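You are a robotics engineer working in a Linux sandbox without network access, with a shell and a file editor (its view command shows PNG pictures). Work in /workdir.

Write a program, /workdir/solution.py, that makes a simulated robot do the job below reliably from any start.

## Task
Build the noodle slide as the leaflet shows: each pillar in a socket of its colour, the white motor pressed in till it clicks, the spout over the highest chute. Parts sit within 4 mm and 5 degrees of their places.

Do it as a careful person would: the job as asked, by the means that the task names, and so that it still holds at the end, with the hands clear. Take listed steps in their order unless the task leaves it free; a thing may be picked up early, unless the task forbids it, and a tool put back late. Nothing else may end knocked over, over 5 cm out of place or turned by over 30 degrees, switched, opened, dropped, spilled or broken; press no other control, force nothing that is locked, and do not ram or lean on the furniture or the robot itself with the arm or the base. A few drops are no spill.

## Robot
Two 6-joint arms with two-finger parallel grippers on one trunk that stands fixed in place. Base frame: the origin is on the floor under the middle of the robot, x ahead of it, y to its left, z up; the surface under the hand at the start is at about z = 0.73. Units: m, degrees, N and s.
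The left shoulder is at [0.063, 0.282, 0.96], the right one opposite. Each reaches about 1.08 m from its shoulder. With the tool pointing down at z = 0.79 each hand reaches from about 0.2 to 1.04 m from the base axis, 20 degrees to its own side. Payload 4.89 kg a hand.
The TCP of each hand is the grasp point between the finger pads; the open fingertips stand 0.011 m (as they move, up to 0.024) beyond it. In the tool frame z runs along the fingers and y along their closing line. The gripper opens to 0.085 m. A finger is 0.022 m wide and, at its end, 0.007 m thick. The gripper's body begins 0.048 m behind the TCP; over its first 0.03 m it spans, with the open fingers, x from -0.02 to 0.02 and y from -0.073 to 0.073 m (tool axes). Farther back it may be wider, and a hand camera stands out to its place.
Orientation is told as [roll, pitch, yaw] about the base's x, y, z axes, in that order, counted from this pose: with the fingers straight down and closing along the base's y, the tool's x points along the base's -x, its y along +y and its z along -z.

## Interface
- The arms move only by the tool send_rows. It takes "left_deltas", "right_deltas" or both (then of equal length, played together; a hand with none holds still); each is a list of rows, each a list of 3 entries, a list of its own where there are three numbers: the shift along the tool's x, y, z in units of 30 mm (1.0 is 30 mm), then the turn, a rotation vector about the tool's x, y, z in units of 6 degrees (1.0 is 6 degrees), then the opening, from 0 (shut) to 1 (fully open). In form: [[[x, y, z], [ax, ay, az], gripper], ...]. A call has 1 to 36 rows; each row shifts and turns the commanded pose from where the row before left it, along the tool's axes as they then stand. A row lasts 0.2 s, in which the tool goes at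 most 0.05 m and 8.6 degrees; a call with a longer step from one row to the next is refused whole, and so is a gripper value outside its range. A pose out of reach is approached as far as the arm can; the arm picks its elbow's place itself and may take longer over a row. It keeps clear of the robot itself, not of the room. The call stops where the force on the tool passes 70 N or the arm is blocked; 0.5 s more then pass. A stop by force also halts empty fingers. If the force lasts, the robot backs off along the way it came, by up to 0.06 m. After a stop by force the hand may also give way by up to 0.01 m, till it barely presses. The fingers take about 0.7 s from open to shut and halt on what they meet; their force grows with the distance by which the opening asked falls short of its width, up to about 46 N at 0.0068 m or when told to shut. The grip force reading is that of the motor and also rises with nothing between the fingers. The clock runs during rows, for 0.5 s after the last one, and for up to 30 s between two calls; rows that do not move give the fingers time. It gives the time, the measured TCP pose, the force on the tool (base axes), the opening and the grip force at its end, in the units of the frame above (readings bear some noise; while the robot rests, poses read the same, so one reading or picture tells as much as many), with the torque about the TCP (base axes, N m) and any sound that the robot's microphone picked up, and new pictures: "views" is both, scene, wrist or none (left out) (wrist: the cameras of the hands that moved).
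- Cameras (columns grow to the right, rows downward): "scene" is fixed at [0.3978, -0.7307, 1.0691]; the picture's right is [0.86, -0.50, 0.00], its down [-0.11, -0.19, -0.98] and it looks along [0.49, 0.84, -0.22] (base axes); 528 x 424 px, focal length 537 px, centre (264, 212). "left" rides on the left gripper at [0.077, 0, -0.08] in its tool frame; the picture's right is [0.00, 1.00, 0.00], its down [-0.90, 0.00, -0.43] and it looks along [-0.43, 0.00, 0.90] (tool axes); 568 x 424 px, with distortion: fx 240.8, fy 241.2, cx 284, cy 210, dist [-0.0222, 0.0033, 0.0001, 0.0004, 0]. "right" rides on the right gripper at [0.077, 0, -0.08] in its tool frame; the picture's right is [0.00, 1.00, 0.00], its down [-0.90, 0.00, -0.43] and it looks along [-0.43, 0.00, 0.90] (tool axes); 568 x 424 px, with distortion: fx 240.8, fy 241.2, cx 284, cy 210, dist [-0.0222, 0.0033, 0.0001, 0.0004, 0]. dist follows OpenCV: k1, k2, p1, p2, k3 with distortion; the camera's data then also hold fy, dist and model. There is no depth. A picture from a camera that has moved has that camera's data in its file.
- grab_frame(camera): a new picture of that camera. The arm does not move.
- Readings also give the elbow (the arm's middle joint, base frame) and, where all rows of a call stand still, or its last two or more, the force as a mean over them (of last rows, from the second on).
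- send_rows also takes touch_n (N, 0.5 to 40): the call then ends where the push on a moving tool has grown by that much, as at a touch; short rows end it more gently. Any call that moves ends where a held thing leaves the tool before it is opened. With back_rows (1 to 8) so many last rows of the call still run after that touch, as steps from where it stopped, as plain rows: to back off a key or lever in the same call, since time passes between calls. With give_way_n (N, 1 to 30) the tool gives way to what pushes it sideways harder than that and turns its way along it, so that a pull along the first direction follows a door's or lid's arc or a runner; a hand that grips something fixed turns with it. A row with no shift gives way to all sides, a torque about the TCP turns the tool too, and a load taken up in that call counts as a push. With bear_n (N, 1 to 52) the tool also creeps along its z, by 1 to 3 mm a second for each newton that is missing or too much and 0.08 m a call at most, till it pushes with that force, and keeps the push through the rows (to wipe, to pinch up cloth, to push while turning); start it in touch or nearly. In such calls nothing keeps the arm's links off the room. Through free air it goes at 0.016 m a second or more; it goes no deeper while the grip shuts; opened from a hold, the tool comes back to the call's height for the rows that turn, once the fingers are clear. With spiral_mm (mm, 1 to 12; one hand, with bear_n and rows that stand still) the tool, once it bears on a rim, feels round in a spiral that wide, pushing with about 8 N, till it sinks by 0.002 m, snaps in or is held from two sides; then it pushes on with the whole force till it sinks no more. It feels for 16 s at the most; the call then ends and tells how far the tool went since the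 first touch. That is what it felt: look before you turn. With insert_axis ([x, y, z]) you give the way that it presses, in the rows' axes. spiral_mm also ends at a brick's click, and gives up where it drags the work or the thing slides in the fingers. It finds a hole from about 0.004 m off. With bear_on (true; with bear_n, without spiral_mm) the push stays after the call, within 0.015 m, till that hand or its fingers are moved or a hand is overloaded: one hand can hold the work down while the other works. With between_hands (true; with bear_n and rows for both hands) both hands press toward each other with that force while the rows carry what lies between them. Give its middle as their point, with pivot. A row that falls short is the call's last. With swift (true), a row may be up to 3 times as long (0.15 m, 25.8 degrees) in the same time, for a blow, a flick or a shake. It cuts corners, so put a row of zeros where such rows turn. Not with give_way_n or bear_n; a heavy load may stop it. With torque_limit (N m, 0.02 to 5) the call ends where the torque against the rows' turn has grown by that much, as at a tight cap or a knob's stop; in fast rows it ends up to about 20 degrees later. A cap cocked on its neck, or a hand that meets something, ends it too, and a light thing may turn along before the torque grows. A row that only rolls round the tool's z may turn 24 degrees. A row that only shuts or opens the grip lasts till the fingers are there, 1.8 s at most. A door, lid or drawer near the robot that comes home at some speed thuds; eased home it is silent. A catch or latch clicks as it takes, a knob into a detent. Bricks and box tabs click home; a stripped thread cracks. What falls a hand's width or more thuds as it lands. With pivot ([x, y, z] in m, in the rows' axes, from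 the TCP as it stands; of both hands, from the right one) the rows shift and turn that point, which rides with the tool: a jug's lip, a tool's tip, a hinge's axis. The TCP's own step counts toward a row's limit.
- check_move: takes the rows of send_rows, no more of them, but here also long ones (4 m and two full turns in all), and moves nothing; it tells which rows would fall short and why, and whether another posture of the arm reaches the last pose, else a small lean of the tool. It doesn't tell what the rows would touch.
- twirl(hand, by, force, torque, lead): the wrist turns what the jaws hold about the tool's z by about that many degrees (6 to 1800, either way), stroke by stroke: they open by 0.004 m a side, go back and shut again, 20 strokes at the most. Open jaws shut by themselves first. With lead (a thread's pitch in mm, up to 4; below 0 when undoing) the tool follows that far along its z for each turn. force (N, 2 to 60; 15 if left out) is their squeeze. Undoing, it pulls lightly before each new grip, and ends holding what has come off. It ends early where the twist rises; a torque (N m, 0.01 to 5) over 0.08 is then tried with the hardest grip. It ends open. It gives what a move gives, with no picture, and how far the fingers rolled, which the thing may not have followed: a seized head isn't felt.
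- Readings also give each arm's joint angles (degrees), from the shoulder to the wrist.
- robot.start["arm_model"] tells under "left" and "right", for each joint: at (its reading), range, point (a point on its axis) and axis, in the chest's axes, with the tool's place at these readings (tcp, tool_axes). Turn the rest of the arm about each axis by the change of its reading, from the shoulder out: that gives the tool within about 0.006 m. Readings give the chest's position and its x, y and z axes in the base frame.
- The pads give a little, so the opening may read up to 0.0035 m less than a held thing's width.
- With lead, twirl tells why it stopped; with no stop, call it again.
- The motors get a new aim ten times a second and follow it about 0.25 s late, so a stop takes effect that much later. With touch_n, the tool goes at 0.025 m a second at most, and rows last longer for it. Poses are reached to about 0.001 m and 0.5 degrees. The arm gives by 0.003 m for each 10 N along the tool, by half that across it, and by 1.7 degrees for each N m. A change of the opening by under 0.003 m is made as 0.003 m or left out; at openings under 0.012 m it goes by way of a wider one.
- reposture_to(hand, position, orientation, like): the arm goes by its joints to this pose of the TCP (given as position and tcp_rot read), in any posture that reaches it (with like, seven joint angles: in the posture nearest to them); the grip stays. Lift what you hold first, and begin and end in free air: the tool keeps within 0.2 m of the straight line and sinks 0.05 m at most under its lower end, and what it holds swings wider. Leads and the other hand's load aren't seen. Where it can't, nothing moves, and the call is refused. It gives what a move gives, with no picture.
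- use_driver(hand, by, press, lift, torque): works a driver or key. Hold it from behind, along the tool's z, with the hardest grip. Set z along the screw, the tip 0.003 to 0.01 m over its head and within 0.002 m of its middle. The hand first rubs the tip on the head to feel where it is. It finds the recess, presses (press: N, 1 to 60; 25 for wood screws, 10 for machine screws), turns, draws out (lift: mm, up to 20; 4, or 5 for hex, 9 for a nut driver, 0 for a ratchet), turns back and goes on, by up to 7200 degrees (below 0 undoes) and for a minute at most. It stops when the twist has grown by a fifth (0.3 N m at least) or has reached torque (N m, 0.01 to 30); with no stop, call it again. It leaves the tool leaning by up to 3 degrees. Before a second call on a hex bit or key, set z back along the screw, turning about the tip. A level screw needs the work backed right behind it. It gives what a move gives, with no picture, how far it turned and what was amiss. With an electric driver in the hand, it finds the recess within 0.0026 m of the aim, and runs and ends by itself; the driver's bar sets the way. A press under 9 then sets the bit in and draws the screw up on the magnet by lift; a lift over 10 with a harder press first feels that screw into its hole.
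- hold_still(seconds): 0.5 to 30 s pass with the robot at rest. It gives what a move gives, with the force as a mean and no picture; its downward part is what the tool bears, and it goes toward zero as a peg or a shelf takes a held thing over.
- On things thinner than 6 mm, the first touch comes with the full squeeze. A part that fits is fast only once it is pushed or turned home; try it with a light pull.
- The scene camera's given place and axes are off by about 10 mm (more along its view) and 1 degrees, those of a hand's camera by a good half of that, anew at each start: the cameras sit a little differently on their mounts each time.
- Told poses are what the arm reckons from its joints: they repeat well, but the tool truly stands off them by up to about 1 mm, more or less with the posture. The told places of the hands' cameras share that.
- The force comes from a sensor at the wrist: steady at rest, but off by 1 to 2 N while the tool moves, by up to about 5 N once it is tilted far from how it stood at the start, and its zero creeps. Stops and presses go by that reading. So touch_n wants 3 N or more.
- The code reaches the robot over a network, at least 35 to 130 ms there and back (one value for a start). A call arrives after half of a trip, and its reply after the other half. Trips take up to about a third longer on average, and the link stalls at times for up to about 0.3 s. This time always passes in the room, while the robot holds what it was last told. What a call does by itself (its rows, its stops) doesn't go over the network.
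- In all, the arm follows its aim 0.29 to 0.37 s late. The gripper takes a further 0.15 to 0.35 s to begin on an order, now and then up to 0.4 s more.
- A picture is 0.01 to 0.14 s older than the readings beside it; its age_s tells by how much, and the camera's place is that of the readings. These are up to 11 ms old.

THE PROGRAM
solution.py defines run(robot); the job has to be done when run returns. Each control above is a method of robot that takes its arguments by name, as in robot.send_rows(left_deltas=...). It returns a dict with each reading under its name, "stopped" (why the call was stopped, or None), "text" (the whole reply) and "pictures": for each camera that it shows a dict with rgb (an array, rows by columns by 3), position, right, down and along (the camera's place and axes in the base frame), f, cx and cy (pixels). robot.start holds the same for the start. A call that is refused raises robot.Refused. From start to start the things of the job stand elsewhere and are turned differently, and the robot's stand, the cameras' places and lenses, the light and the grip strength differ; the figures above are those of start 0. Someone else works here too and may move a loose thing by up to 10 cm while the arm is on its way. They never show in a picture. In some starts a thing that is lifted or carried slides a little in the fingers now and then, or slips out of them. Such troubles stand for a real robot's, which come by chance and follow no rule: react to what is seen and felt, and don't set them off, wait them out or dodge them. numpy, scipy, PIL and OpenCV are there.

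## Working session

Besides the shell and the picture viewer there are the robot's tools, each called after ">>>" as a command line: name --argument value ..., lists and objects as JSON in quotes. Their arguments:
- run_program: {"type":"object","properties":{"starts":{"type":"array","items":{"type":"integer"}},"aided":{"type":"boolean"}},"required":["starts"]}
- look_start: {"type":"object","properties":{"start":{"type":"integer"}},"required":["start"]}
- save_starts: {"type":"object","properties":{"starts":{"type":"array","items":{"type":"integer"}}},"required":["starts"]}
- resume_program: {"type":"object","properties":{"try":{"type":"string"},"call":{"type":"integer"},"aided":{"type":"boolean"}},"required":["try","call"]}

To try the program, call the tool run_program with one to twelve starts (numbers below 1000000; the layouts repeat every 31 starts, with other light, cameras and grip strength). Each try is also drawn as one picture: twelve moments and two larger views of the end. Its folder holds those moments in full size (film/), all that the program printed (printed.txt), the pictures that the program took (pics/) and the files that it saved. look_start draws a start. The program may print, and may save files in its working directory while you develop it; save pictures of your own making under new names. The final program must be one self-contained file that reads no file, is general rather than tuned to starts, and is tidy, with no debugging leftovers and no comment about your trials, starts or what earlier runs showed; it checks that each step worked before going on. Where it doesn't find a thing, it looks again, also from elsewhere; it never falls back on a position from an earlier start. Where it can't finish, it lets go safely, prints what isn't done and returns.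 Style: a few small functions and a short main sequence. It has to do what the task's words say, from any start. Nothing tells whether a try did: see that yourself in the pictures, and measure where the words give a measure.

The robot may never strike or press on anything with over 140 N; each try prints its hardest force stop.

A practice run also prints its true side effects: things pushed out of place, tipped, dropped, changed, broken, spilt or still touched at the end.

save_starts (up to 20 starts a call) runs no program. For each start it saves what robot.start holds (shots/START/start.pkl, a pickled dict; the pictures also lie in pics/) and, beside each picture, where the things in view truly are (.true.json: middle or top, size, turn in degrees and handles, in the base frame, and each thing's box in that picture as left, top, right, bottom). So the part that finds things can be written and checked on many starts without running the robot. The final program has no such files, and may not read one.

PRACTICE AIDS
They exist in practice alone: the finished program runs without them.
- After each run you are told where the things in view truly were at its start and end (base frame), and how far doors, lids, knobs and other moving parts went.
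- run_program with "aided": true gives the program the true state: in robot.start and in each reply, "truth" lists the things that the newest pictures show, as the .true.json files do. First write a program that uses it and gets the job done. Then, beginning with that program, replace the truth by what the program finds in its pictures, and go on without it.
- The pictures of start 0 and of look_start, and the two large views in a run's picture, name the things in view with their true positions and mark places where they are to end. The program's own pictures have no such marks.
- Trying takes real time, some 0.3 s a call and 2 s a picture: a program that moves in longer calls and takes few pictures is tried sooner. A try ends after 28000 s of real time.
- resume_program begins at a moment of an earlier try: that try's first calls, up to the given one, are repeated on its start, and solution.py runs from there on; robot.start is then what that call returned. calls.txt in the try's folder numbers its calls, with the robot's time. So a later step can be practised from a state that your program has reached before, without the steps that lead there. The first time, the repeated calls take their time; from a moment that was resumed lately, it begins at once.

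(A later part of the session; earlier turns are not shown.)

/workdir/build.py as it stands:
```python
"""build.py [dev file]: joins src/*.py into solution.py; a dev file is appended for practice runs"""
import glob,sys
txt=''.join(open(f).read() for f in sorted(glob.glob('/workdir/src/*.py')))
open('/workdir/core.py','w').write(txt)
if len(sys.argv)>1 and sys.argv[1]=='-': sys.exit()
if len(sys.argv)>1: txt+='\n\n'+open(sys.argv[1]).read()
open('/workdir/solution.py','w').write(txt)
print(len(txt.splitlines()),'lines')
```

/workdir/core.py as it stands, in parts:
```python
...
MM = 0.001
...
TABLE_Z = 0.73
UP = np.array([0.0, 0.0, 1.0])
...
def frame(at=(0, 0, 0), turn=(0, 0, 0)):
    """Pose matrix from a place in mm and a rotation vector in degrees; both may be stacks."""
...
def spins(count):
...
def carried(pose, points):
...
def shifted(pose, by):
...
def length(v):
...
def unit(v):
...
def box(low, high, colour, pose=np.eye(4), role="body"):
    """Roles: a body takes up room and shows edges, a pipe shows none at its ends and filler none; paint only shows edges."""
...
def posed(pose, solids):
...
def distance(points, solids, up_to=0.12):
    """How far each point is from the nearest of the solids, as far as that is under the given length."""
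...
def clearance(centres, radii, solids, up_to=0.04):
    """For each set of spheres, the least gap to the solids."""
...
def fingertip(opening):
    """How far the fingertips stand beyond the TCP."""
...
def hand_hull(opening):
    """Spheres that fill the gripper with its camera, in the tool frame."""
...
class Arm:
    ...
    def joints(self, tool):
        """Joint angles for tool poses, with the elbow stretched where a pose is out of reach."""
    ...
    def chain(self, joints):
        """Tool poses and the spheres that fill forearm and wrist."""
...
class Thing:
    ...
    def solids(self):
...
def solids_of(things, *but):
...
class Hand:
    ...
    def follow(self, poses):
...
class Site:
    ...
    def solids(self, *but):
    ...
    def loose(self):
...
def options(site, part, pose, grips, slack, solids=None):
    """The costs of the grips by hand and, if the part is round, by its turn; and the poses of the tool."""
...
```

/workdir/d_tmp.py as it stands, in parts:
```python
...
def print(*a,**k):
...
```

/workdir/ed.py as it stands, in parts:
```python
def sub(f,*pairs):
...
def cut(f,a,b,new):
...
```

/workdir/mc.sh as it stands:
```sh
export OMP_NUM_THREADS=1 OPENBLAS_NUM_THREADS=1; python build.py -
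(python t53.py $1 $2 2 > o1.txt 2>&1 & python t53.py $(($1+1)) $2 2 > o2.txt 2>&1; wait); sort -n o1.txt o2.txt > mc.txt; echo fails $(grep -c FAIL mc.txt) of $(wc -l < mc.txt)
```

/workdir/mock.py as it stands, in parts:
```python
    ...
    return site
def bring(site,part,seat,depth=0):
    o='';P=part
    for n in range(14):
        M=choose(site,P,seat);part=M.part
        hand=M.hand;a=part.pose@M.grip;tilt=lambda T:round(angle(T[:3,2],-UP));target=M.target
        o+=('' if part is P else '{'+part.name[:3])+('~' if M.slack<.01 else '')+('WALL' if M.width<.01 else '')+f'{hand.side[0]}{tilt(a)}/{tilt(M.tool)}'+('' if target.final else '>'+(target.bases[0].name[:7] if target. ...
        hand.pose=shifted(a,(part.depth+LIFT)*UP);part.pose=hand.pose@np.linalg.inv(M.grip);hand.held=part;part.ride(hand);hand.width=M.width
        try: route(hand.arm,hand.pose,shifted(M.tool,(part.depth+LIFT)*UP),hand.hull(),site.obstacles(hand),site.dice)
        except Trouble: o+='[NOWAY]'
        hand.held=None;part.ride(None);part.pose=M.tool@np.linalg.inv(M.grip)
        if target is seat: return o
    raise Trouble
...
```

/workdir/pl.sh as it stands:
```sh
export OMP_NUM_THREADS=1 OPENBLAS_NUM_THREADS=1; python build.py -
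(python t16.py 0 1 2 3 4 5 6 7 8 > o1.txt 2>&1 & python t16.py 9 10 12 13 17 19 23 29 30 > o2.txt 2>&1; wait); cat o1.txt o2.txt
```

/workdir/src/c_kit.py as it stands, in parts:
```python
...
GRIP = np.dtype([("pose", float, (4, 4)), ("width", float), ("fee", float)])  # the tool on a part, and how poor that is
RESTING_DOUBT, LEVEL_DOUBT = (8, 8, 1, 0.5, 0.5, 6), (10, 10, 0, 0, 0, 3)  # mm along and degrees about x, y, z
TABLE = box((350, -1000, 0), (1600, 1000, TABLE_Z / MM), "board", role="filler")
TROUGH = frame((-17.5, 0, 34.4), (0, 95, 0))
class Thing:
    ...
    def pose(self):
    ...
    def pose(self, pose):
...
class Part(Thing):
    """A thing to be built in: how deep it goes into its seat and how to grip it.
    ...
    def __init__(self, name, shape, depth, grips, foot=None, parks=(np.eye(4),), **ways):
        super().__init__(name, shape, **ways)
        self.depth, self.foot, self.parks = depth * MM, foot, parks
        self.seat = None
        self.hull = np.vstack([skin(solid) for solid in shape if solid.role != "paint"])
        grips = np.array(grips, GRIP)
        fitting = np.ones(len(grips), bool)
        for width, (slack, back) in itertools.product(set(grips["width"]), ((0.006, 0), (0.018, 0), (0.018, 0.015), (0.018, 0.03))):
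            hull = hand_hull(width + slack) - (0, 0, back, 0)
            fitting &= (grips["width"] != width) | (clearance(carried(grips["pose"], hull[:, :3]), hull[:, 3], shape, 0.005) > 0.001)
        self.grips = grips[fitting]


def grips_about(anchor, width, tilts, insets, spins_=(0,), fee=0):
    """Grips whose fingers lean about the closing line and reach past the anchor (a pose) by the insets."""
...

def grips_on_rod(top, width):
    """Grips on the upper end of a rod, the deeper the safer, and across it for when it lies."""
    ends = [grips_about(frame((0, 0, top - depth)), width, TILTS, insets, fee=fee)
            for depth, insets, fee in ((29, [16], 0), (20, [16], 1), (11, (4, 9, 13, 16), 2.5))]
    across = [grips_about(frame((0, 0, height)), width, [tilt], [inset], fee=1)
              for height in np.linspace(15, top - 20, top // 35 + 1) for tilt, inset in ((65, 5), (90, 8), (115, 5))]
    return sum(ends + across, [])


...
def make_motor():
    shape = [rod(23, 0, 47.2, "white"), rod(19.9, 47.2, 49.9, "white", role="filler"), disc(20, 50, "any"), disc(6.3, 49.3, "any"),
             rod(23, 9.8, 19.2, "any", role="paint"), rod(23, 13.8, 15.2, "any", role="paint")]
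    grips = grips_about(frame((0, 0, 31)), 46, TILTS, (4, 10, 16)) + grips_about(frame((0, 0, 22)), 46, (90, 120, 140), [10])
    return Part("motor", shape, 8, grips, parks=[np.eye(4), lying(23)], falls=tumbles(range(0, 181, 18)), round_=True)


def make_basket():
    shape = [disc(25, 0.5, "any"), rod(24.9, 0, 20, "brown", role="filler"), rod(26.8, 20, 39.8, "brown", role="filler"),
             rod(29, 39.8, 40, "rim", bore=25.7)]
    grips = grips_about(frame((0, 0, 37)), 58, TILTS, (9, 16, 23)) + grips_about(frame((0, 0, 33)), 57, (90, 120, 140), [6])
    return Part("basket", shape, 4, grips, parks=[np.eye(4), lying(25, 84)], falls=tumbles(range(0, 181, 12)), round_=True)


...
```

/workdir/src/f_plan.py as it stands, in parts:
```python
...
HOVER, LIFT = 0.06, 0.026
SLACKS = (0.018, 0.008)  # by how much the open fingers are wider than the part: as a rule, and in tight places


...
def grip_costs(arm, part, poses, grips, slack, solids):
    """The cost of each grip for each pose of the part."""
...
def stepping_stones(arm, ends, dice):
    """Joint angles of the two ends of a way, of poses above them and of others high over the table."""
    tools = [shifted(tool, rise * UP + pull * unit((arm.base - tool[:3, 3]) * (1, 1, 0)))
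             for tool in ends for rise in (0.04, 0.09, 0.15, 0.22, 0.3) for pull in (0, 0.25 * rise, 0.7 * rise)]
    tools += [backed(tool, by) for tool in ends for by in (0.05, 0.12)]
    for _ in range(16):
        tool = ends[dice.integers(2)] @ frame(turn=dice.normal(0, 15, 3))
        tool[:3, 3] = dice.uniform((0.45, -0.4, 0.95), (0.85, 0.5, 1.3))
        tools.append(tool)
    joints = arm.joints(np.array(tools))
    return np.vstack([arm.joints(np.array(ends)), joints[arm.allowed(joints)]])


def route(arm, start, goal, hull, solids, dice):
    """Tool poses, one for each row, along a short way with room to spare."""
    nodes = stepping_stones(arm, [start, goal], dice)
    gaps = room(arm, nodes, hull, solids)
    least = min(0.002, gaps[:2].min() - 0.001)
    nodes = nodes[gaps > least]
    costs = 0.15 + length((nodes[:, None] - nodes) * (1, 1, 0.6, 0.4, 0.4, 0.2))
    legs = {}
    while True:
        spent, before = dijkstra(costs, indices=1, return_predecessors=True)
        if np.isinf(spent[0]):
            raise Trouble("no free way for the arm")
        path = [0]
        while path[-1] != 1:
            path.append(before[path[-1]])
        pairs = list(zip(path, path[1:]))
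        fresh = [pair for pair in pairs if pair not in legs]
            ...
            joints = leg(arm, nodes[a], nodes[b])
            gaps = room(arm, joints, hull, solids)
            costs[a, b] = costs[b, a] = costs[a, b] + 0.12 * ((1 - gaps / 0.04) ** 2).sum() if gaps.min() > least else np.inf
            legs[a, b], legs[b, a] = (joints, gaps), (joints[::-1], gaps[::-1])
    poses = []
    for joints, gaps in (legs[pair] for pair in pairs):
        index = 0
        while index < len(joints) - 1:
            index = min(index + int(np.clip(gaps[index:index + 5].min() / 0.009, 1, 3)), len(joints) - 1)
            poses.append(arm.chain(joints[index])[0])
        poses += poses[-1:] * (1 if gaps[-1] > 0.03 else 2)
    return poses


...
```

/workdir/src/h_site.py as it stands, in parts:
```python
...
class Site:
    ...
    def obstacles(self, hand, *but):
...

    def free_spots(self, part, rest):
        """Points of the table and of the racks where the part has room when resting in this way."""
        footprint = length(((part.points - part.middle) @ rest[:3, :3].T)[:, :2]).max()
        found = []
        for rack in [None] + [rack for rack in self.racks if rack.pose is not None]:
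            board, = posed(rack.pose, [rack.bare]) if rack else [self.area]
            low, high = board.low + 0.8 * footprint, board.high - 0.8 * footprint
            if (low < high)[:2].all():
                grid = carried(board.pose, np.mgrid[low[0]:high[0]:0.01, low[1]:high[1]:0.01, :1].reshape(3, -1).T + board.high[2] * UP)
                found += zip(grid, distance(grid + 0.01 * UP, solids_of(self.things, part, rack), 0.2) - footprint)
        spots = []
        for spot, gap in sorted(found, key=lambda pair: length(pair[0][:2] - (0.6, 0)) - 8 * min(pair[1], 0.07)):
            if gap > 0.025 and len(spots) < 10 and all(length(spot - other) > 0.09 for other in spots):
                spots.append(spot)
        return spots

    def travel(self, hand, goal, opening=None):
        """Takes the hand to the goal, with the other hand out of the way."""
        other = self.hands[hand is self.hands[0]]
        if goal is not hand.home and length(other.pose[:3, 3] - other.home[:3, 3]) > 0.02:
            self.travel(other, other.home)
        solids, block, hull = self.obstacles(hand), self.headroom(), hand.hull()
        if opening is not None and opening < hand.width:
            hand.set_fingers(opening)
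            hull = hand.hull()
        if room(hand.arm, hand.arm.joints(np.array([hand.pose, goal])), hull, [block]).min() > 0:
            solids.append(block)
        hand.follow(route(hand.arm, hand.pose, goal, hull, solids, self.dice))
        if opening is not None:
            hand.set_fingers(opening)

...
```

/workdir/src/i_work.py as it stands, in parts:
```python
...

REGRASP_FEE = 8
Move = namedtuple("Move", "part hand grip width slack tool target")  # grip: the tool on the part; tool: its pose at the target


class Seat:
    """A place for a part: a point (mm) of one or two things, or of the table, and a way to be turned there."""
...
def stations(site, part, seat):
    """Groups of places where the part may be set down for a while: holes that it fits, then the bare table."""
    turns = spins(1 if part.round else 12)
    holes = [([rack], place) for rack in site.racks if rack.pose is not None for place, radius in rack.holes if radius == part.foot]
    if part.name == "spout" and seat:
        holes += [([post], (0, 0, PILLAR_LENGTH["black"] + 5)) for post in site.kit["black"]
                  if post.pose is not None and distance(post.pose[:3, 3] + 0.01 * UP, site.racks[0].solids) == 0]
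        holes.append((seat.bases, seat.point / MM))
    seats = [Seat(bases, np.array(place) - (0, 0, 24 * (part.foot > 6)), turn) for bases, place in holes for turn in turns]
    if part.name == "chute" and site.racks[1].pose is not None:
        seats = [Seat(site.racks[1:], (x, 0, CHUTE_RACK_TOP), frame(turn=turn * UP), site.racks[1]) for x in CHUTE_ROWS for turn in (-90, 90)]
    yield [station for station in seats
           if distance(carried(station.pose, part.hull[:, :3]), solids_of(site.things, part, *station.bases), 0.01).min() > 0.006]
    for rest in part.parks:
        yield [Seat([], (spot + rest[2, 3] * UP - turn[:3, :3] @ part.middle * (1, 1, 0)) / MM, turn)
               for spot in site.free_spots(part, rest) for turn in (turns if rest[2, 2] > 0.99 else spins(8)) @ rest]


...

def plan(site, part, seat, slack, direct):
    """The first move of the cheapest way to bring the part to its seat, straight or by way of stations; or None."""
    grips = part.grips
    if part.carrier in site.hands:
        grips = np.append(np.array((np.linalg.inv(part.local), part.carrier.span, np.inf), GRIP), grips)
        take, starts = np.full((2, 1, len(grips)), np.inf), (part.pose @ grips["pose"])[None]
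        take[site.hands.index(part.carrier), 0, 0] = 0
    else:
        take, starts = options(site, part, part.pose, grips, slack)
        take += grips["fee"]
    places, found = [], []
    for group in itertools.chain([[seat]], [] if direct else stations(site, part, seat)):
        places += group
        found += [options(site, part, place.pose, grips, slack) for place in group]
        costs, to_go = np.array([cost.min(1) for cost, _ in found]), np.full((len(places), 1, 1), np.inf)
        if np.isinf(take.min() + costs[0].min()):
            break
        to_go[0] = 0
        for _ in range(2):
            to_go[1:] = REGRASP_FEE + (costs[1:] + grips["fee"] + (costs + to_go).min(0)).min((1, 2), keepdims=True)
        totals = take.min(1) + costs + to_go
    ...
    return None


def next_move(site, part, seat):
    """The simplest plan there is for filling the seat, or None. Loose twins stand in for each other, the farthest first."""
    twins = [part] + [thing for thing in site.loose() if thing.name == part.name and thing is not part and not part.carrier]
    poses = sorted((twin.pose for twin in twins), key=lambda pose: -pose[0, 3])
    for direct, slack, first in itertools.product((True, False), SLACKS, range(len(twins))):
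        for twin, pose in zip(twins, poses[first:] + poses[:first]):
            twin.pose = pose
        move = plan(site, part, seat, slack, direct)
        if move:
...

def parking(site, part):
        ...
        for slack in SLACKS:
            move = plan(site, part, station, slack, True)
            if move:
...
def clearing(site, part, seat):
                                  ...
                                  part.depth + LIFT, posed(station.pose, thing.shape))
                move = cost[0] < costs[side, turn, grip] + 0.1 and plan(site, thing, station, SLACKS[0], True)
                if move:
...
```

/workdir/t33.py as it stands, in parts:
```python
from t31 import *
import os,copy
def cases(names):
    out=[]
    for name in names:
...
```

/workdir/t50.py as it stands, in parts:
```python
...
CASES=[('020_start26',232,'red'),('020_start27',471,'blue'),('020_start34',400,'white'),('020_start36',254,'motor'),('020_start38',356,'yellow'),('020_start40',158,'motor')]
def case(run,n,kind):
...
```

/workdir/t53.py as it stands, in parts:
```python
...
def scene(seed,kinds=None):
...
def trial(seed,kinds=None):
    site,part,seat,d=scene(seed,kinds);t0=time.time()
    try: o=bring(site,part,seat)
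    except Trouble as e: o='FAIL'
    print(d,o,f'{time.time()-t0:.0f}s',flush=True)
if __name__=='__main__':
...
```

View /workdir/v/a.png

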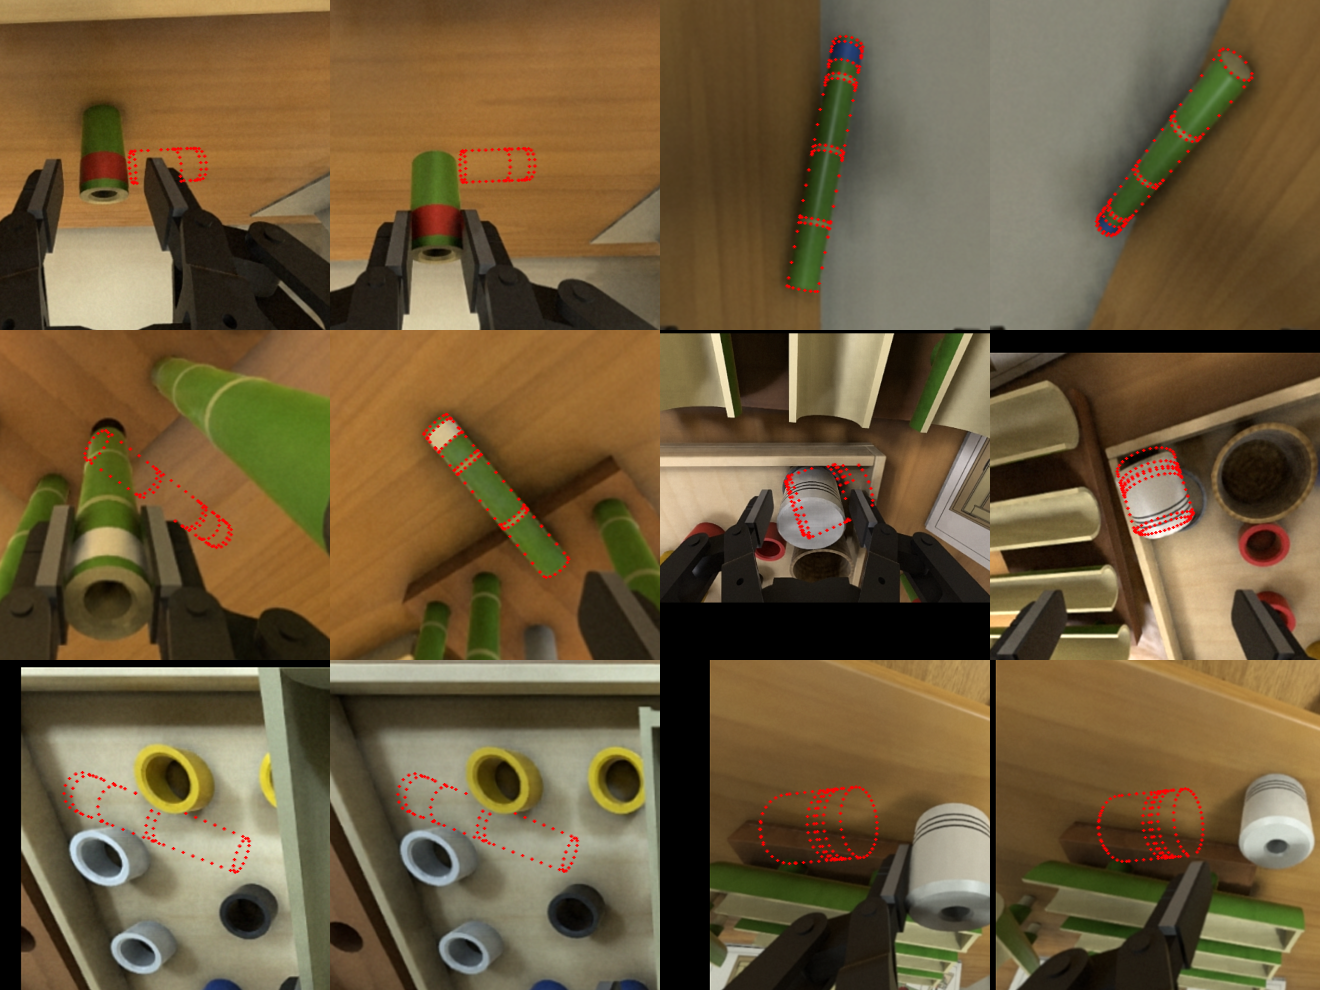

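```bash
cd /workdir && cp -r src src_before21 && cat > /tmp/e1.py <<'EOF'
from ed import *
sub('src/c_kit.py','''        grips = np.array(grips, GRIP)
        fitting = np.ones(len(grips), bool)
        for width, (slack, back) in itertools.product(set(grips["width"]), ((0.006, 0), (0.018, 0), (0.018, 0.015), (0.018, 0.03))):
            hull = hand_hull(width + slack) - (0, 0, back, 0)
            fitting &= (grips["width"] != width) | (clearance(carried(grips["pose"], hull[:, :3]), hull[:, 3], shape, 0.005) > 0.001)
        self.grips = grips[fitting]
''','''        self.grips = self.fitting(np.array(grips, GRIP))

    def fitting(self, grips):
        """The grips that the open hand can take and leave without touching the part."""
        for width, (slack, back) in itertools.product(set(grips["width"]), ((0.006, 0), (0.018, 0), (0.018, 0.015), (0.018, 0.03))):
            hull = hand_hull(width + slack) - (0, 0, back, 0)
            grips = grips[(grips["width"] != width) | (clearance(carried(grips["pose"], hull[:, :3]), hull[:, 3], self.shape, 0.005) > 0.001)]
        return grips

    def odd_grips(self, dice, count=6000):
        """Grips strewn round the usual ones, in which both pads still bear on the part."""
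        grips = dice.choice(self.grips, count)
        tips = frame(np.outer(fingertip(grips["width"]) / MM - 8, UP))
        jitter = frame(dice.normal(0, (4, 0, 4), (count, 3)), dice.normal(0, (0, 20, 0), (count, 3)))
        grips["pose"] = grips["pose"] @ tips @ jitter @ np.linalg.inv(tips)
        if self.round:
            grips["pose"] = frame(dice.normal(0, 10 * UP, (count, 3)), dice.uniform(0, 360 * UP, (count, 3))) @ grips["pose"]
        grips["fee"] += 3
        for side in (-0.5, 0.5):
            pads = PAD + np.c_[np.zeros(len(grips)), side * grips["width"], fingertip(grips["width"])][:, None]
            grips = grips[distance(carried(grips["pose"], pads), self.shape, 0.002).min(1) < 0.0005]
        return grips
''','''TABLE = box(''','''PAD = np.mgrid[-6:7:3, :1, -22:-3:3].reshape(3, -1).T * MM  # the middle of a finger's pad, from its tip
TABLE = box(''','''def grips_on_rod(top, width):''','''def grips_by_ends(top, insets):
    """Grips on the two end faces of a round part that lies."""
    return grips_about(frame((0, 0, top / 2), (90, 0, 0)), top, [0], insets, fee=4) if top < 60 else []


def grips_on_rod(top, width):''',
'return sum(ends + across, [])','return sum(ends + across, grips_by_ends(top, [6]))',
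'''46, (90, 120, 140), [10])
    return Part("motor", shape, 8, grips,''','''46, (90, 120, 140), [10])
    grips += grips_by_ends(50, (-6, 8))
    return Part("motor", shape, 8, grips,''',
'''57, (90, 120, 140), [6])
''','''57, (90, 120, 140), [6])
    grips += grips_by_ends(40, (-10, 0))
''')
sub('src/f_plan.py','''SLACKS = (0.018, 0.008)  # by how much the open fingers are wider than the part: as a rule, and in tight places
''','''SLACKS = (0.018, 0.008, 0.004)  # by how much the open fingers are wider than the part: as a rule, and in tight places
''','''    """Joint angles of the two ends of a way, of poses above them and of others high over the table."""''',
'''    """Joint angles of the two ends of a way, of poses above and between them and of others high over the table."""''',
'''    for _ in range(16):
''','''    tools += [shifted(tool, rise * UP + pull * unit((arm.base - tool[:3, 3]) * (1, 1, 0)))
              for tool in arm.chain(np.linspace(*arm.joints(np.array(ends)), 5)[1:-1])[0]
              for rise in (0, 0.05, 0.1, 0.17) for pull in (-0.07, 0, 0.07)]
    for _ in range(16):
''','''def route(arm, start, goal, hull, solids, dice):
    """Tool poses, one for each row, along a short way with room to spare."""''','''def route(arm, start, goal, hull, solids, dice, risk=None):
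    """Tool poses, one for each row, along a short way with room to spare; given a risk for each pose, a slow and safe one."""''',
'''    legs = {}
''','''    if risk:
        risks = risk(arm.chain(nodes)[0])
        costs *= (risks[:, None] + risks) / 2
    legs = {}
''','/ 0.009, 1, 3))','/ 0.009, 1, 2 if risk else 3))')
cut('src/h_site.py','    def free_spots(','    def travel(','''    def free_spots(self, part, turn):
        """Places of the table and of the racks where the part has room when it rests turned in this way."""
        outline = carried(turn, part.hull[::3, :3]) - carried(turn, part.middle) * (1, 1, 0)
        found = []
        for rack in [None] + [rack for rack in self.racks if rack.pose is not None]:
            board, = posed(rack.pose, [rack.bare]) if rack else [self.area]
            across = 0.8 * outline @ board.pose[:3, :3]
            low, high = board.low - across.min(0), board.high - across.max(0)
            if (low < high)[:2].all():
                grid = carried(board.pose, np.mgrid[low[0]:high[0]:0.02, low[1]:high[1]:0.02, :1].reshape(3, -1).T + board.high[2] * UP)
                found += zip(grid, distance(grid[:, None] + outline, solids_of(self.things, part, rack), 0.07).min(1))
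        spots = []
        for spot, gap in sorted(found, key=lambda pair: length(pair[0][:2] - (0.65, 0)) - 8 * pair[1]):
            if gap > 0.025 and len(spots) < 10 and all(length(spot - other) > 0.09 for other in spots):
                spots.append(spot)
        return [spot + turn[2, 3] * UP - turn[:3, :3] @ part.middle * (1, 1, 0) for spot in spots]

    def fall_risk(self, part, tools):
        """How bad a fall of the held part would be at each pose of the tool: worse from high up and near the table's edge."""
        centres = carried(tools @ part.local, part.middle)[:, 0]
        inside = np.minimum(centres - self.area.low, self.area.high - centres)[:, :2].min(1)
        return 0.3 + 5 * (centres[:, 2] - TABLE_Z) + 12 * np.maximum(0.1 - inside, 0)

''')
sub('src/h_site.py','''        hand.follow(route(hand.arm, hand.pose, goal, hull, solids, self.dice))
''','''        risk = functools.partial(self.fall_risk, hand.held) if hand.held else None
        hand.follow(route(hand.arm, hand.pose, goal, hull, solids, self.dice, risk))
''')
sub('src/i_work.py','''        yield [Seat([], (spot + rest[2, 3] * UP - turn[:3, :3] @ part.middle * (1, 1, 0)) / MM, turn)
               for spot in site.free_spots(part, rest) for turn in (turns if rest[2, 2] > 0.99 else spins(8)) @ rest]
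''','''        yield [Seat([], spot / MM, turn) for turn in (turns if rest[2, 2] > 0.99 else spins(8)) @ rest for spot in site.free_spots(part, turn)]
''','''def plan(site, part, seat, slack, direct):
    """The first move of the cheapest way to bring the part to its seat, straight or by way of stations; or None."""
    grips = part.grips
''','''def spare_grips(site, part, slack, solids=None):
    """The usual grips and some odd ones that can take the part where it is."""
    grips = part.odd_grips(site.dice)
    costs = [grip_costs(hand.arm, part, part.pose[None], grips, slack, solids or site.obstacles(hand, part))[0] for hand in site.hands]
    return np.concatenate([part.grips] + [part.fitting(grips[cost < np.inf][:100])[:20] for cost in costs])


def plan(site, part, seat, slack, direct=True, odd=False):
    """The first move of the cheapest way to bring the part to its seat, straight or by way of stations; or None."""
    grips = spare_grips(site, part, slack) if odd and not part.carrier else part.grips
''','''Loose twins stand in for each other, the farthest first."""''','''Loose twins stand in for each other: fallen and far ones first."""''',
'''    for direct, slack, first in itertools.product((True, False), SLACKS, range(len(twins))):
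''','''    for way, first in sorted(itertools.product(WAYS, range(len(twins))), key=lambda pair: poses[pair[1]][2, 2] > 0.98):
''','move = plan(site, part, seat, slack, direct)','move = plan(site, part, seat, *way)',
'plan(site, part, station, slack, True)','plan(site, part, station, slack)','plan(site, thing, station, SLACKS[0], True)','plan(site, thing, station, SLACKS[0])',
'''REGRASP_FEE = 8
''','''REGRASP_FEE = 8
WAYS = [(slack, direct) for direct in (True, False) for slack in SLACKS[:2]] + [(slack, False, True) for slack in SLACKS[1:]]
''')
sub('mock.py',"try: route(hand.arm,hand.pose,shifted(M.tool,(part.depth+LIFT)*UP),hand.hull(),site.obstacles(hand),site.dice)",
"""try:
            T=np.array(route(hand.arm,hand.pose,shifted(M.tool,(part.depth+LIFT)*UP),hand.hull(),site.obstacles(hand),site.dice,*([functools.partial(site.fall_risk,part)] if RISK else [])))
            C=carried(T@part.local,part.middle)[:,0];WAY.append((len(C),C[:,2].mean()-.73,C[:,2].max()-.73,(C[:,0]-site.area.low[0]).min(),np.mean(C[:,0]<site.area.low[0]+.05)))""",
"def bring(","import os\nRISK=not os.environ.get('NORISK');WAY=[]\ndef bring(")
sub('t53.py',"    site,part,seat,d=scene(seed,kinds);t0=time.time()\n","    site,part,seat,d=scene(seed,kinds);t0=time.time()\n    for t in site.things:\n        if t.name==part.name and t is not part: t.name+=' twin'\n")
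EOF
PYTHONPATH=. python /tmp/e1.py && python build.py - && cat t16.py && cat > t54.py <<'EOF'
from t50 import *
import mock
for c in CASES:
    R,s,part,p,seat=case(*c)
    for h in s.hands: h.held=None
    t0=time.time()
    try: o=mock.bring(s,p,seat)
    except Trouble as e: o='FAIL'
    print(c,o,round(time.time()-t0),flush=True)
EOF
export OMP_NUM_THREADS=1; (python t54.py > o1.txt 2>&1 & python t53.py - 0 14 26 35 55 > o2.txt 2>&1; wait); cat o1.txt o2.txt
```

```text
from mock import *
from t19 import data,glob,truth_things,survey
def layout(k):
    L=pickle.load(open(f'v/lay{k}.pkl','rb'));f=glob.glob(f'/workdir/runs/*_start{k}/survey2.pkl')
    TT=truth_things(pickle.load(open(f[-1],'rb'))['start'] if f else survey(k)['start'])
    return setup(k,[(t.name,t.pose) for t in TT]+[(n,p) for n,p in L if n not in {t.name for t in TT}])
if __name__=='__main__':
  for k in map(int,sys.argv[1:]):
    t0=time.time();o=dry(layout(k),True);print(k,*[x for x in o if 'FAIL' in x or 'WALL' in x or '>' in x or 'NOWAY' in x or '/6' in x or '(' in x],round(time.time()-t0),flush=True)
('020_start26', 232, 'red') {blar0/0>pillar >r15/15 28
('020_start27', 471, 'blue') FAIL 8
('020_start34', 400, 'white') r15/0>table>l25/65 12
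('020_start36', 254, 'motor') ~l50/22 3
('020_start38', 356, 'yellow') r0/0>table>r25/65 8
('020_start40', 158, 'motor') l30/0>table>l60/30 8
0 L27 s12 blue open z29 t90 [908. -17.] l0/0>table>l25/65 14s
14 L5 s15 riser tub z29 t90 [882.  24.] FAIL 4s
26 L27 s9 white open z0 t90 [1075.    1.] FAIL 7s
35 L2 s6 yellow tub z12 t90 [784.  91.] ~l25/66>table>r0/0 10s
55 L30 s15 riser open z29 t90 [ 942. -390.] r0/0>table>l25/65 11s
```

```bash
cd /workdir && cat > t55.py <<'EOF'
from t50 import *
import t53
def probe(s,part):
    print(part.name,part.centre,part.pose[:3,2])
    for nm,sol in(('table',[TABLE]),('fixed',s.solids(part,*s.loose())),('all',s.obstacles(s.hands[0],part))):
        print('   ',nm,[np.isfinite(options(s,part,part.pose,part.grips,sl,sol)[0]).sum((1,2)) for sl in SLACKS],[len(spare_grips(s,part,sl,sol))-len(part.grips) for sl in SLACKS])
if __name__=='__main__':
  R,s,part,p,seat=case(*CASES[0]);probe(s,part);print(part.grips['width'], s.kit['leaflet'][0].pose[:3,3])
  for k in (14,26):
    s,part,seat,d=t53.scene(k);probe(s,part)
EOF
python t55.py
```

```text
red pillar [ 1.02 -0.09  0.74] [ 0.02  1.   -0.04]
    table [array([0, 0]), array([0, 0]), array([0, 0])] [1, 0, 0]
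    fixed [array([0, 0]), array([0, 0]), array([0, 0])] [0, 0, 2]
    all [array([0, 0]), array([0, 0]), array([0, 0])] [0, 0, 0]
[0.05 0.02 0.02 0.02 0.02 0.02 0.02 0.02 0.02 0.02 0.02 0.02 0.02 0.02 0.02 0.02 0.02 0.02 0.02 0.02 0.02 0.02 0.02 0.02 0.02 0.02 0.02 0.02 0.02 0.02 0.02 0.02 0.02
 0.02 0.02 0.02 0.02 0.02 0.02 0.02 0.02 0.02 0.02 0.02 0.02 0.02 0.02 0.02 0.02 0.02 0.02 0.02 0.02 0.02 0.02 0.02 0.02 0.02 0.02 0.02 0.02 0.02 0.02 0.02 0.02 0.02
 0.02 0.02 0.02 0.02 0.02 0.02 0.02 0.02 0.02 0.02 0.02 0.02 0.02 0.02 0.02 0.02 0.02 0.02 0.02 0.02 0.02 0.02 0.02 0.02 0.02 0.02 0.02 0.02 0.02 0.02 0.02 0.02 0.02
 0.02 0.02 0.02 0.02] [1.   0.28 0.73]
riser [0.88 0.02 0.77] [ 0.08 -1.    0.  ]
    table [array([271,  98]), array([271,  98]), array([271,  98])] [40, 40, 40]
    fixed [array([0, 0]), array([0, 0]), array([0, 0])] [0, 0, 0]
    all [array([0, 0]), array([0, 0]), array([0, 0])] [0, 0, 0]
white pillar [1.08 0.   0.74] [-0.23 -0.97  0.  ]
    table [array([0, 0]), array([0, 0]), array([0, 0])] [0, 0, 0]
    fixed [array([0, 0]), array([0, 0]), array([0, 0])] [0, 0, 0]
    all [array([0, 0]), array([0, 0]), array([0, 0])] [0, 0, 0]
```

```bash
cd /workdir && sed -i 's/grips_by_ends(top, \[6\])/grips_by_ends(top, (6, 0))/' src/c_kit.py && cat >> t16.py <<'EOF'
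  W=np.array(WAY);print('rows',W[:,0].mean(),'mean h',np.average(W[:,1],weights=W[:,0]),'max h',W[:,2].mean(),'min edge',np.percentile(W[:,3],[0,5,25]),'share near edge',np.average(W[:,4],weights=W[:,0]))
EOF
time bash pl.sh; NORISK=1 bash pl.sh | grep rows
```

```text
0 spo:r40/50>riser>l0/0(11s) 40
1 38
2 spo:r40/50>riser>l0/0 39
3 spo:r40/50>black p>r15/15(11s) 40
4 ris:r60/60 27
5 spo:r40/50>riser>l15/15(11s) 38
6 spo:r8/8>table>r50/40>black p>r30/30(26s) 58
7 spo:r40/50>black p>r30/30(11s) 40
8 36
rows 25.471910112359552 mean h 0.19189729421867918 max h 0.23471777245601305 min edge [0.01 0.02 0.09] share near edge 0.009483899426554919
9 27
10 spo:r0/90>black p>r30/30(12s) 46
12 red:{blur7/7>pillar >r38/38(15s) ris:l65/65 spo:{blar15/15>pillar >r40/40>table>l40/50>riser>l15/15(25s) 73
13 spo:l40/50>riser>l0/0(12s) 41
17 spo:r40/50>riser>l0/0(12s) 44
19 spo:r40/40>table>l40/50>riser>l0/0(30s) 64
23 spo:r50/40>black p>l45/45 37
29 spo:r50/40>black p>r30/30 37
30 red:{blar7/7>table>{blur7/7>table>{blur7/7>table>{whir0/0>table>{whir0/0>table>{risr0/0>pillar >~r47/47>pillar >r15/15(59s) ris:l60/60 spo:l40/50>riser>l45/45 92
rows 25.694736842105264 mean h 0.19178068024742284 max h 0.231725734746363 min edge [0.01 0.02 0.1 ] share near edge 0.018230233510856206
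Still running in the background as job /tmp/bash_jobs.1000/83c5eb374c63 (pid 7845).
real	7m42.781s
user	13m20.439s
sys	0m9.013s
```

```bash
tail -3 /tmp/bash_jobs.1000/83c5eb374c63/stdout; cd /workdir; time bash mc.sh 0 120; grep -E "FAIL|NOWAY" mc.txt
```

```text
rows 25.694736842105264 mean h 0.19178068024742284 max h 0.231725734746363 min edge [0.01 0.02 0.1 ] share near edge 0.018230233510856206
rows 20.230337078651687 mean h 0.2101890273676184 max h 0.2662776064192253 min edge [-0.05  0.03  0.09] share near edge 0.012218828103304638
rows 20.41578947368421 mean h 0.2093273032016019 max h 0.26817719137877927 min edge [-0.02  0.02  0.1 ] share near edge 0.025779840164990978
fails 11 of 120
7 L29 s11 blue tub z36 t90 [ 829. -128.] FAIL 6s
14 L5 s15 riser tub z29 t90 [882.  24.] FAIL 4s
19 L20 s7 chute tub z33 t72 [776. 176.] FAIL 6s
26 L27 s9 white open z0 t90 [1075.    1.] FAIL 6s
70 L21 s7 chute tub z33 t72 [744. 139.] FAIL 5s
78 L24 s7 chute open z19 t72 [817. 386.] FAIL 6s
80 L28 s13 chute open z21 t72 [777. 442.] FAIL 2s
89 L27 s10 chute open z21 t72 [849. 417.] FAIL 3s
90 L21 s7 chute open z34 t72 [833. -82.] FAIL 5s
110 L20 s17 black open z0 t90 [ 824. -160.] FAIL 4s
115 L21 s13 chute open z22 t72 [736. 259.] FAIL 6s
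real	7m14.253s
user	12m16.615s
sys	0m11.593s
```

```bash
cd /workdir && cat > t56.py <<'EOF'
from t55 import *
for k in map(int,sys.argv[1:]):
    s,part,seat,d=t53.scene(k);print(d);probe(s,part)
EOF
export OMP_NUM_THREADS=1; python t56.py 7 19 70 78 80 89 90 110 115; grep chute mc.txt
```

```text
7 L29 s11 blue tub z36 t90 [ 829. -128.]
blue pillar [ 0.83 -0.13  0.78] [1.   0.03 0.  ]
    table [array([167, 123]), array([167, 123]), array([167, 123])] [40, 40, 40]
    fixed [array([0, 0]), array([0, 0]), array([0, 0])] [0, 0, 2]
    all [array([0, 0]), array([0, 0]), array([0, 0])] [0, 0, 0]
19 L20 s7 chute tub z33 t72 [776. 176.]
chute [0.78 0.18 0.78] [ 0.4  -0.86  0.31]
    table [array([117, 105]), array([117, 107]), array([117, 107])] [40, 40, 40]
    fixed [array([0, 0]), array([0, 0]), array([0, 0])] [0, 0, 0]
    all [array([0, 0]), array([0, 0]), array([0, 0])] [0, 0, 0]
70 L21 s7 chute tub z33 t72 [744. 139.]
chute [0.74 0.14 0.78] [ 0.87 -0.39  0.31]
    table [array([61,  0]), array([61,  0]), array([61,  0])] [20, 20, 20]
    fixed [array([0, 0]), array([0, 0]), array([0, 0])] [0, 0, 0]
    all [array([0, 0]), array([0, 0]), array([0, 0])] [0, 0, 0]
78 L24 s7 chute open z19 t72 [817. 386.]
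chute [0.82 0.39 0.77] [0.94 0.11 0.31]
    table [array([0, 0]), array([0, 0]), array([0, 0])] [0, 0, 0]
    fixed [array([0, 0]), array([0, 0]), array([0, 0])] [0, 0, 0]
    all [array([0, 0]), array([0, 0]), array([0, 0])] [0, 0, 0]
80 L28 s13 chute open z21 t72 [777. 442.]
chute [0.78 0.44 0.77] [0.95 0.07 0.31]
    table [array([0, 0]), array([0, 0]), array([0, 0])] [0, 0, 0]
    fixed [array([0, 0]), array([0, 0]), array([0, 0])] [0, 0, 0]
    all [array([0, 0]), array([0, 0]), array([0, 0])] [0, 0, 0]
89 L27 s10 chute open z21 t72 [849. 417.]
chute [0.85 0.42 0.77] [0.59 0.75 0.31]
    table [array([ 0, 50]), array([ 0, 61]), array([ 0, 64])] [20, 20, 20]
    fixed [array([0, 0]), array([0, 0]), array([0, 0])] [0, 0, 0]
    all [array([0, 0]), array([0, 0]), array([0, 0])] [0, 0, 0]
90 L21 s7 chute open z34 t72 [833. -82.]
chute [ 0.83 -0.08  0.78] [ 0.95 -0.09  0.31]
    table [array([0, 0]), array([0, 0]), array([0, 0])] [13, 9, 7]
    fixed [array([0, 0]), array([0, 0]), array([0, 0])] [5, 2, 2]
    all [array([0, 0]), array([0, 0]), array([0, 0])] [0, 0, 0]
110 L20 s17 black open z0 t90 [ 824. -160.]
black pillar [ 0.82 -0.16  0.74] [-1.   -0.08  0.  ]
    table [array([18, 19]), array([18, 19]), array([18, 19])] [40, 40, 40]
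    fixed [array([0, 0]), array([0, 0]), array([0, 0])] [0, 1, 4]
    all [array([0, 0]), array([0, 0]), array([0, 0])] [0, 1, 1]
115 L21 s13 chute open z22 t72 [736. 259.]
chute [0.74 0.26 0.77] [-0.42 -0.85  0.31]
    table [array([190, 161]), array([206, 182]), array([208, 185])] [40, 40, 40]
    fixed [array([0, 0]), array([0, 0]), array([0, 0])] [0, 0, 0]
    all [array([0, 0]), array([0, 0]), array([0, 0])] [0, 0, 0]
2 L27 s4 chute tub z32 t72 [827. 112.] l50/41 0s
6 L15 s10 chute open z20 t72 [706. 370.] l44/33 1s
12 L20 s4 chute open z32 t72 [883. 220.] WALLl42/30 1s
15 L29 s13 chute open z0 t72 [595.  71.] WALLl57/16 4s
16 L18 s10 chute open z21 t72 [698. 425.] WALLl42/30 1s
18 L28 s7 chute tub z33 t72 [780. 306.] l66/31 1s
19 L20 s7 chute tub z33 t72 [776. 176.] FAIL 6s
23 L0 s13 chute open z22 t72 [702. 362.] l62/10 1s
27 L0 s13 chute open z22 t72 [817. 430.] WALLl57/16 1s
30 L2 s4 chute open z0 t72 [881. 379.] ~WALLl12/60 1s
37 L5 s13 chute open z0 t72 [650. 354.] WALLl42/30 1s
40 L19 s13 chute open z20 t72 [684. 400.] l63/18 1s
45 L29 s10 chute open z20 t72 [704. 277.] WALLl42/30>chute r>l15/15 2s
48 L5 s7 chute tub z29 t72 [792. -29.] ~l42/30 2s
54 L11 s4 chute tub z32 t72 [732. 139.] l62/10 1s
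56 L12 s13 chute open z20 t72 [766. 453.] l62/10>chute r>l30/30 2s
61 L15 s7 chute tub z35 t72 [565. 254.] l58/52 1s
63 L15 s10 chute open z0 t72 [713. 310.] {chul25/25>table>WALLl42/30 8s
67 L25 s7 chute open z21 t72 [805. 357.] ~l70/67>chute r>l0/0 3s
70 L21 s7 chute tub z33 t72 [744. 139.] FAIL 5s
71 L29 s4 chute tub z30 t72 [820.  -0.] r54/25 1s
75 L21 s4 chute tub z30 t72 [771.  76.] {blar1/0>pillar >~r45/35 10s
78 L24 s7 chute open z19 t72 [817. 386.] FAIL 6s
80 L28 s13 chute open z21 t72 [777. 442.] FAIL 2s
84 L21 s13 chute open z32 t72 [680. 193.] l42/30 3s
87 L20 s10 chute tub z31 t72 [849. -23.] ~WALLl12/60>table>r0/0 15s
89 L27 s10 chute open z21 t72 [849. 417.] FAIL 3s
90 L21 s7 chute open z34 t72 [833. -82.] FAIL 5s
94 L1 s4 chute open z44 t72 [686. 172.] l42/30 1s
95 L15 s10 chute tub z32 t72 [738.  58.] {blar1/0>pillar >{blur15/15>table>WALLr42/30>table>l0/0 26s
96 L26 s13 chute open z21 t72 [728. 247.] WALLl57/16>chute r>r15/15 3s
109 L19 s10 chute open z21 t72 [711. 290.] WALLl42/30 1s
114 L5 s13 chute open z22 t72 [765. 291.] ~WALLl38/35 2s
115 L21 s13 chute open z22 t72 [736. 259.] FAIL 6s
```

```bash
cd /workdir && python build.py d_run.py && cp solution.py keep_021.py && python -c "import solution" && wc -l solution.py
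```

```text
1827 lines
1827 solution.py
```

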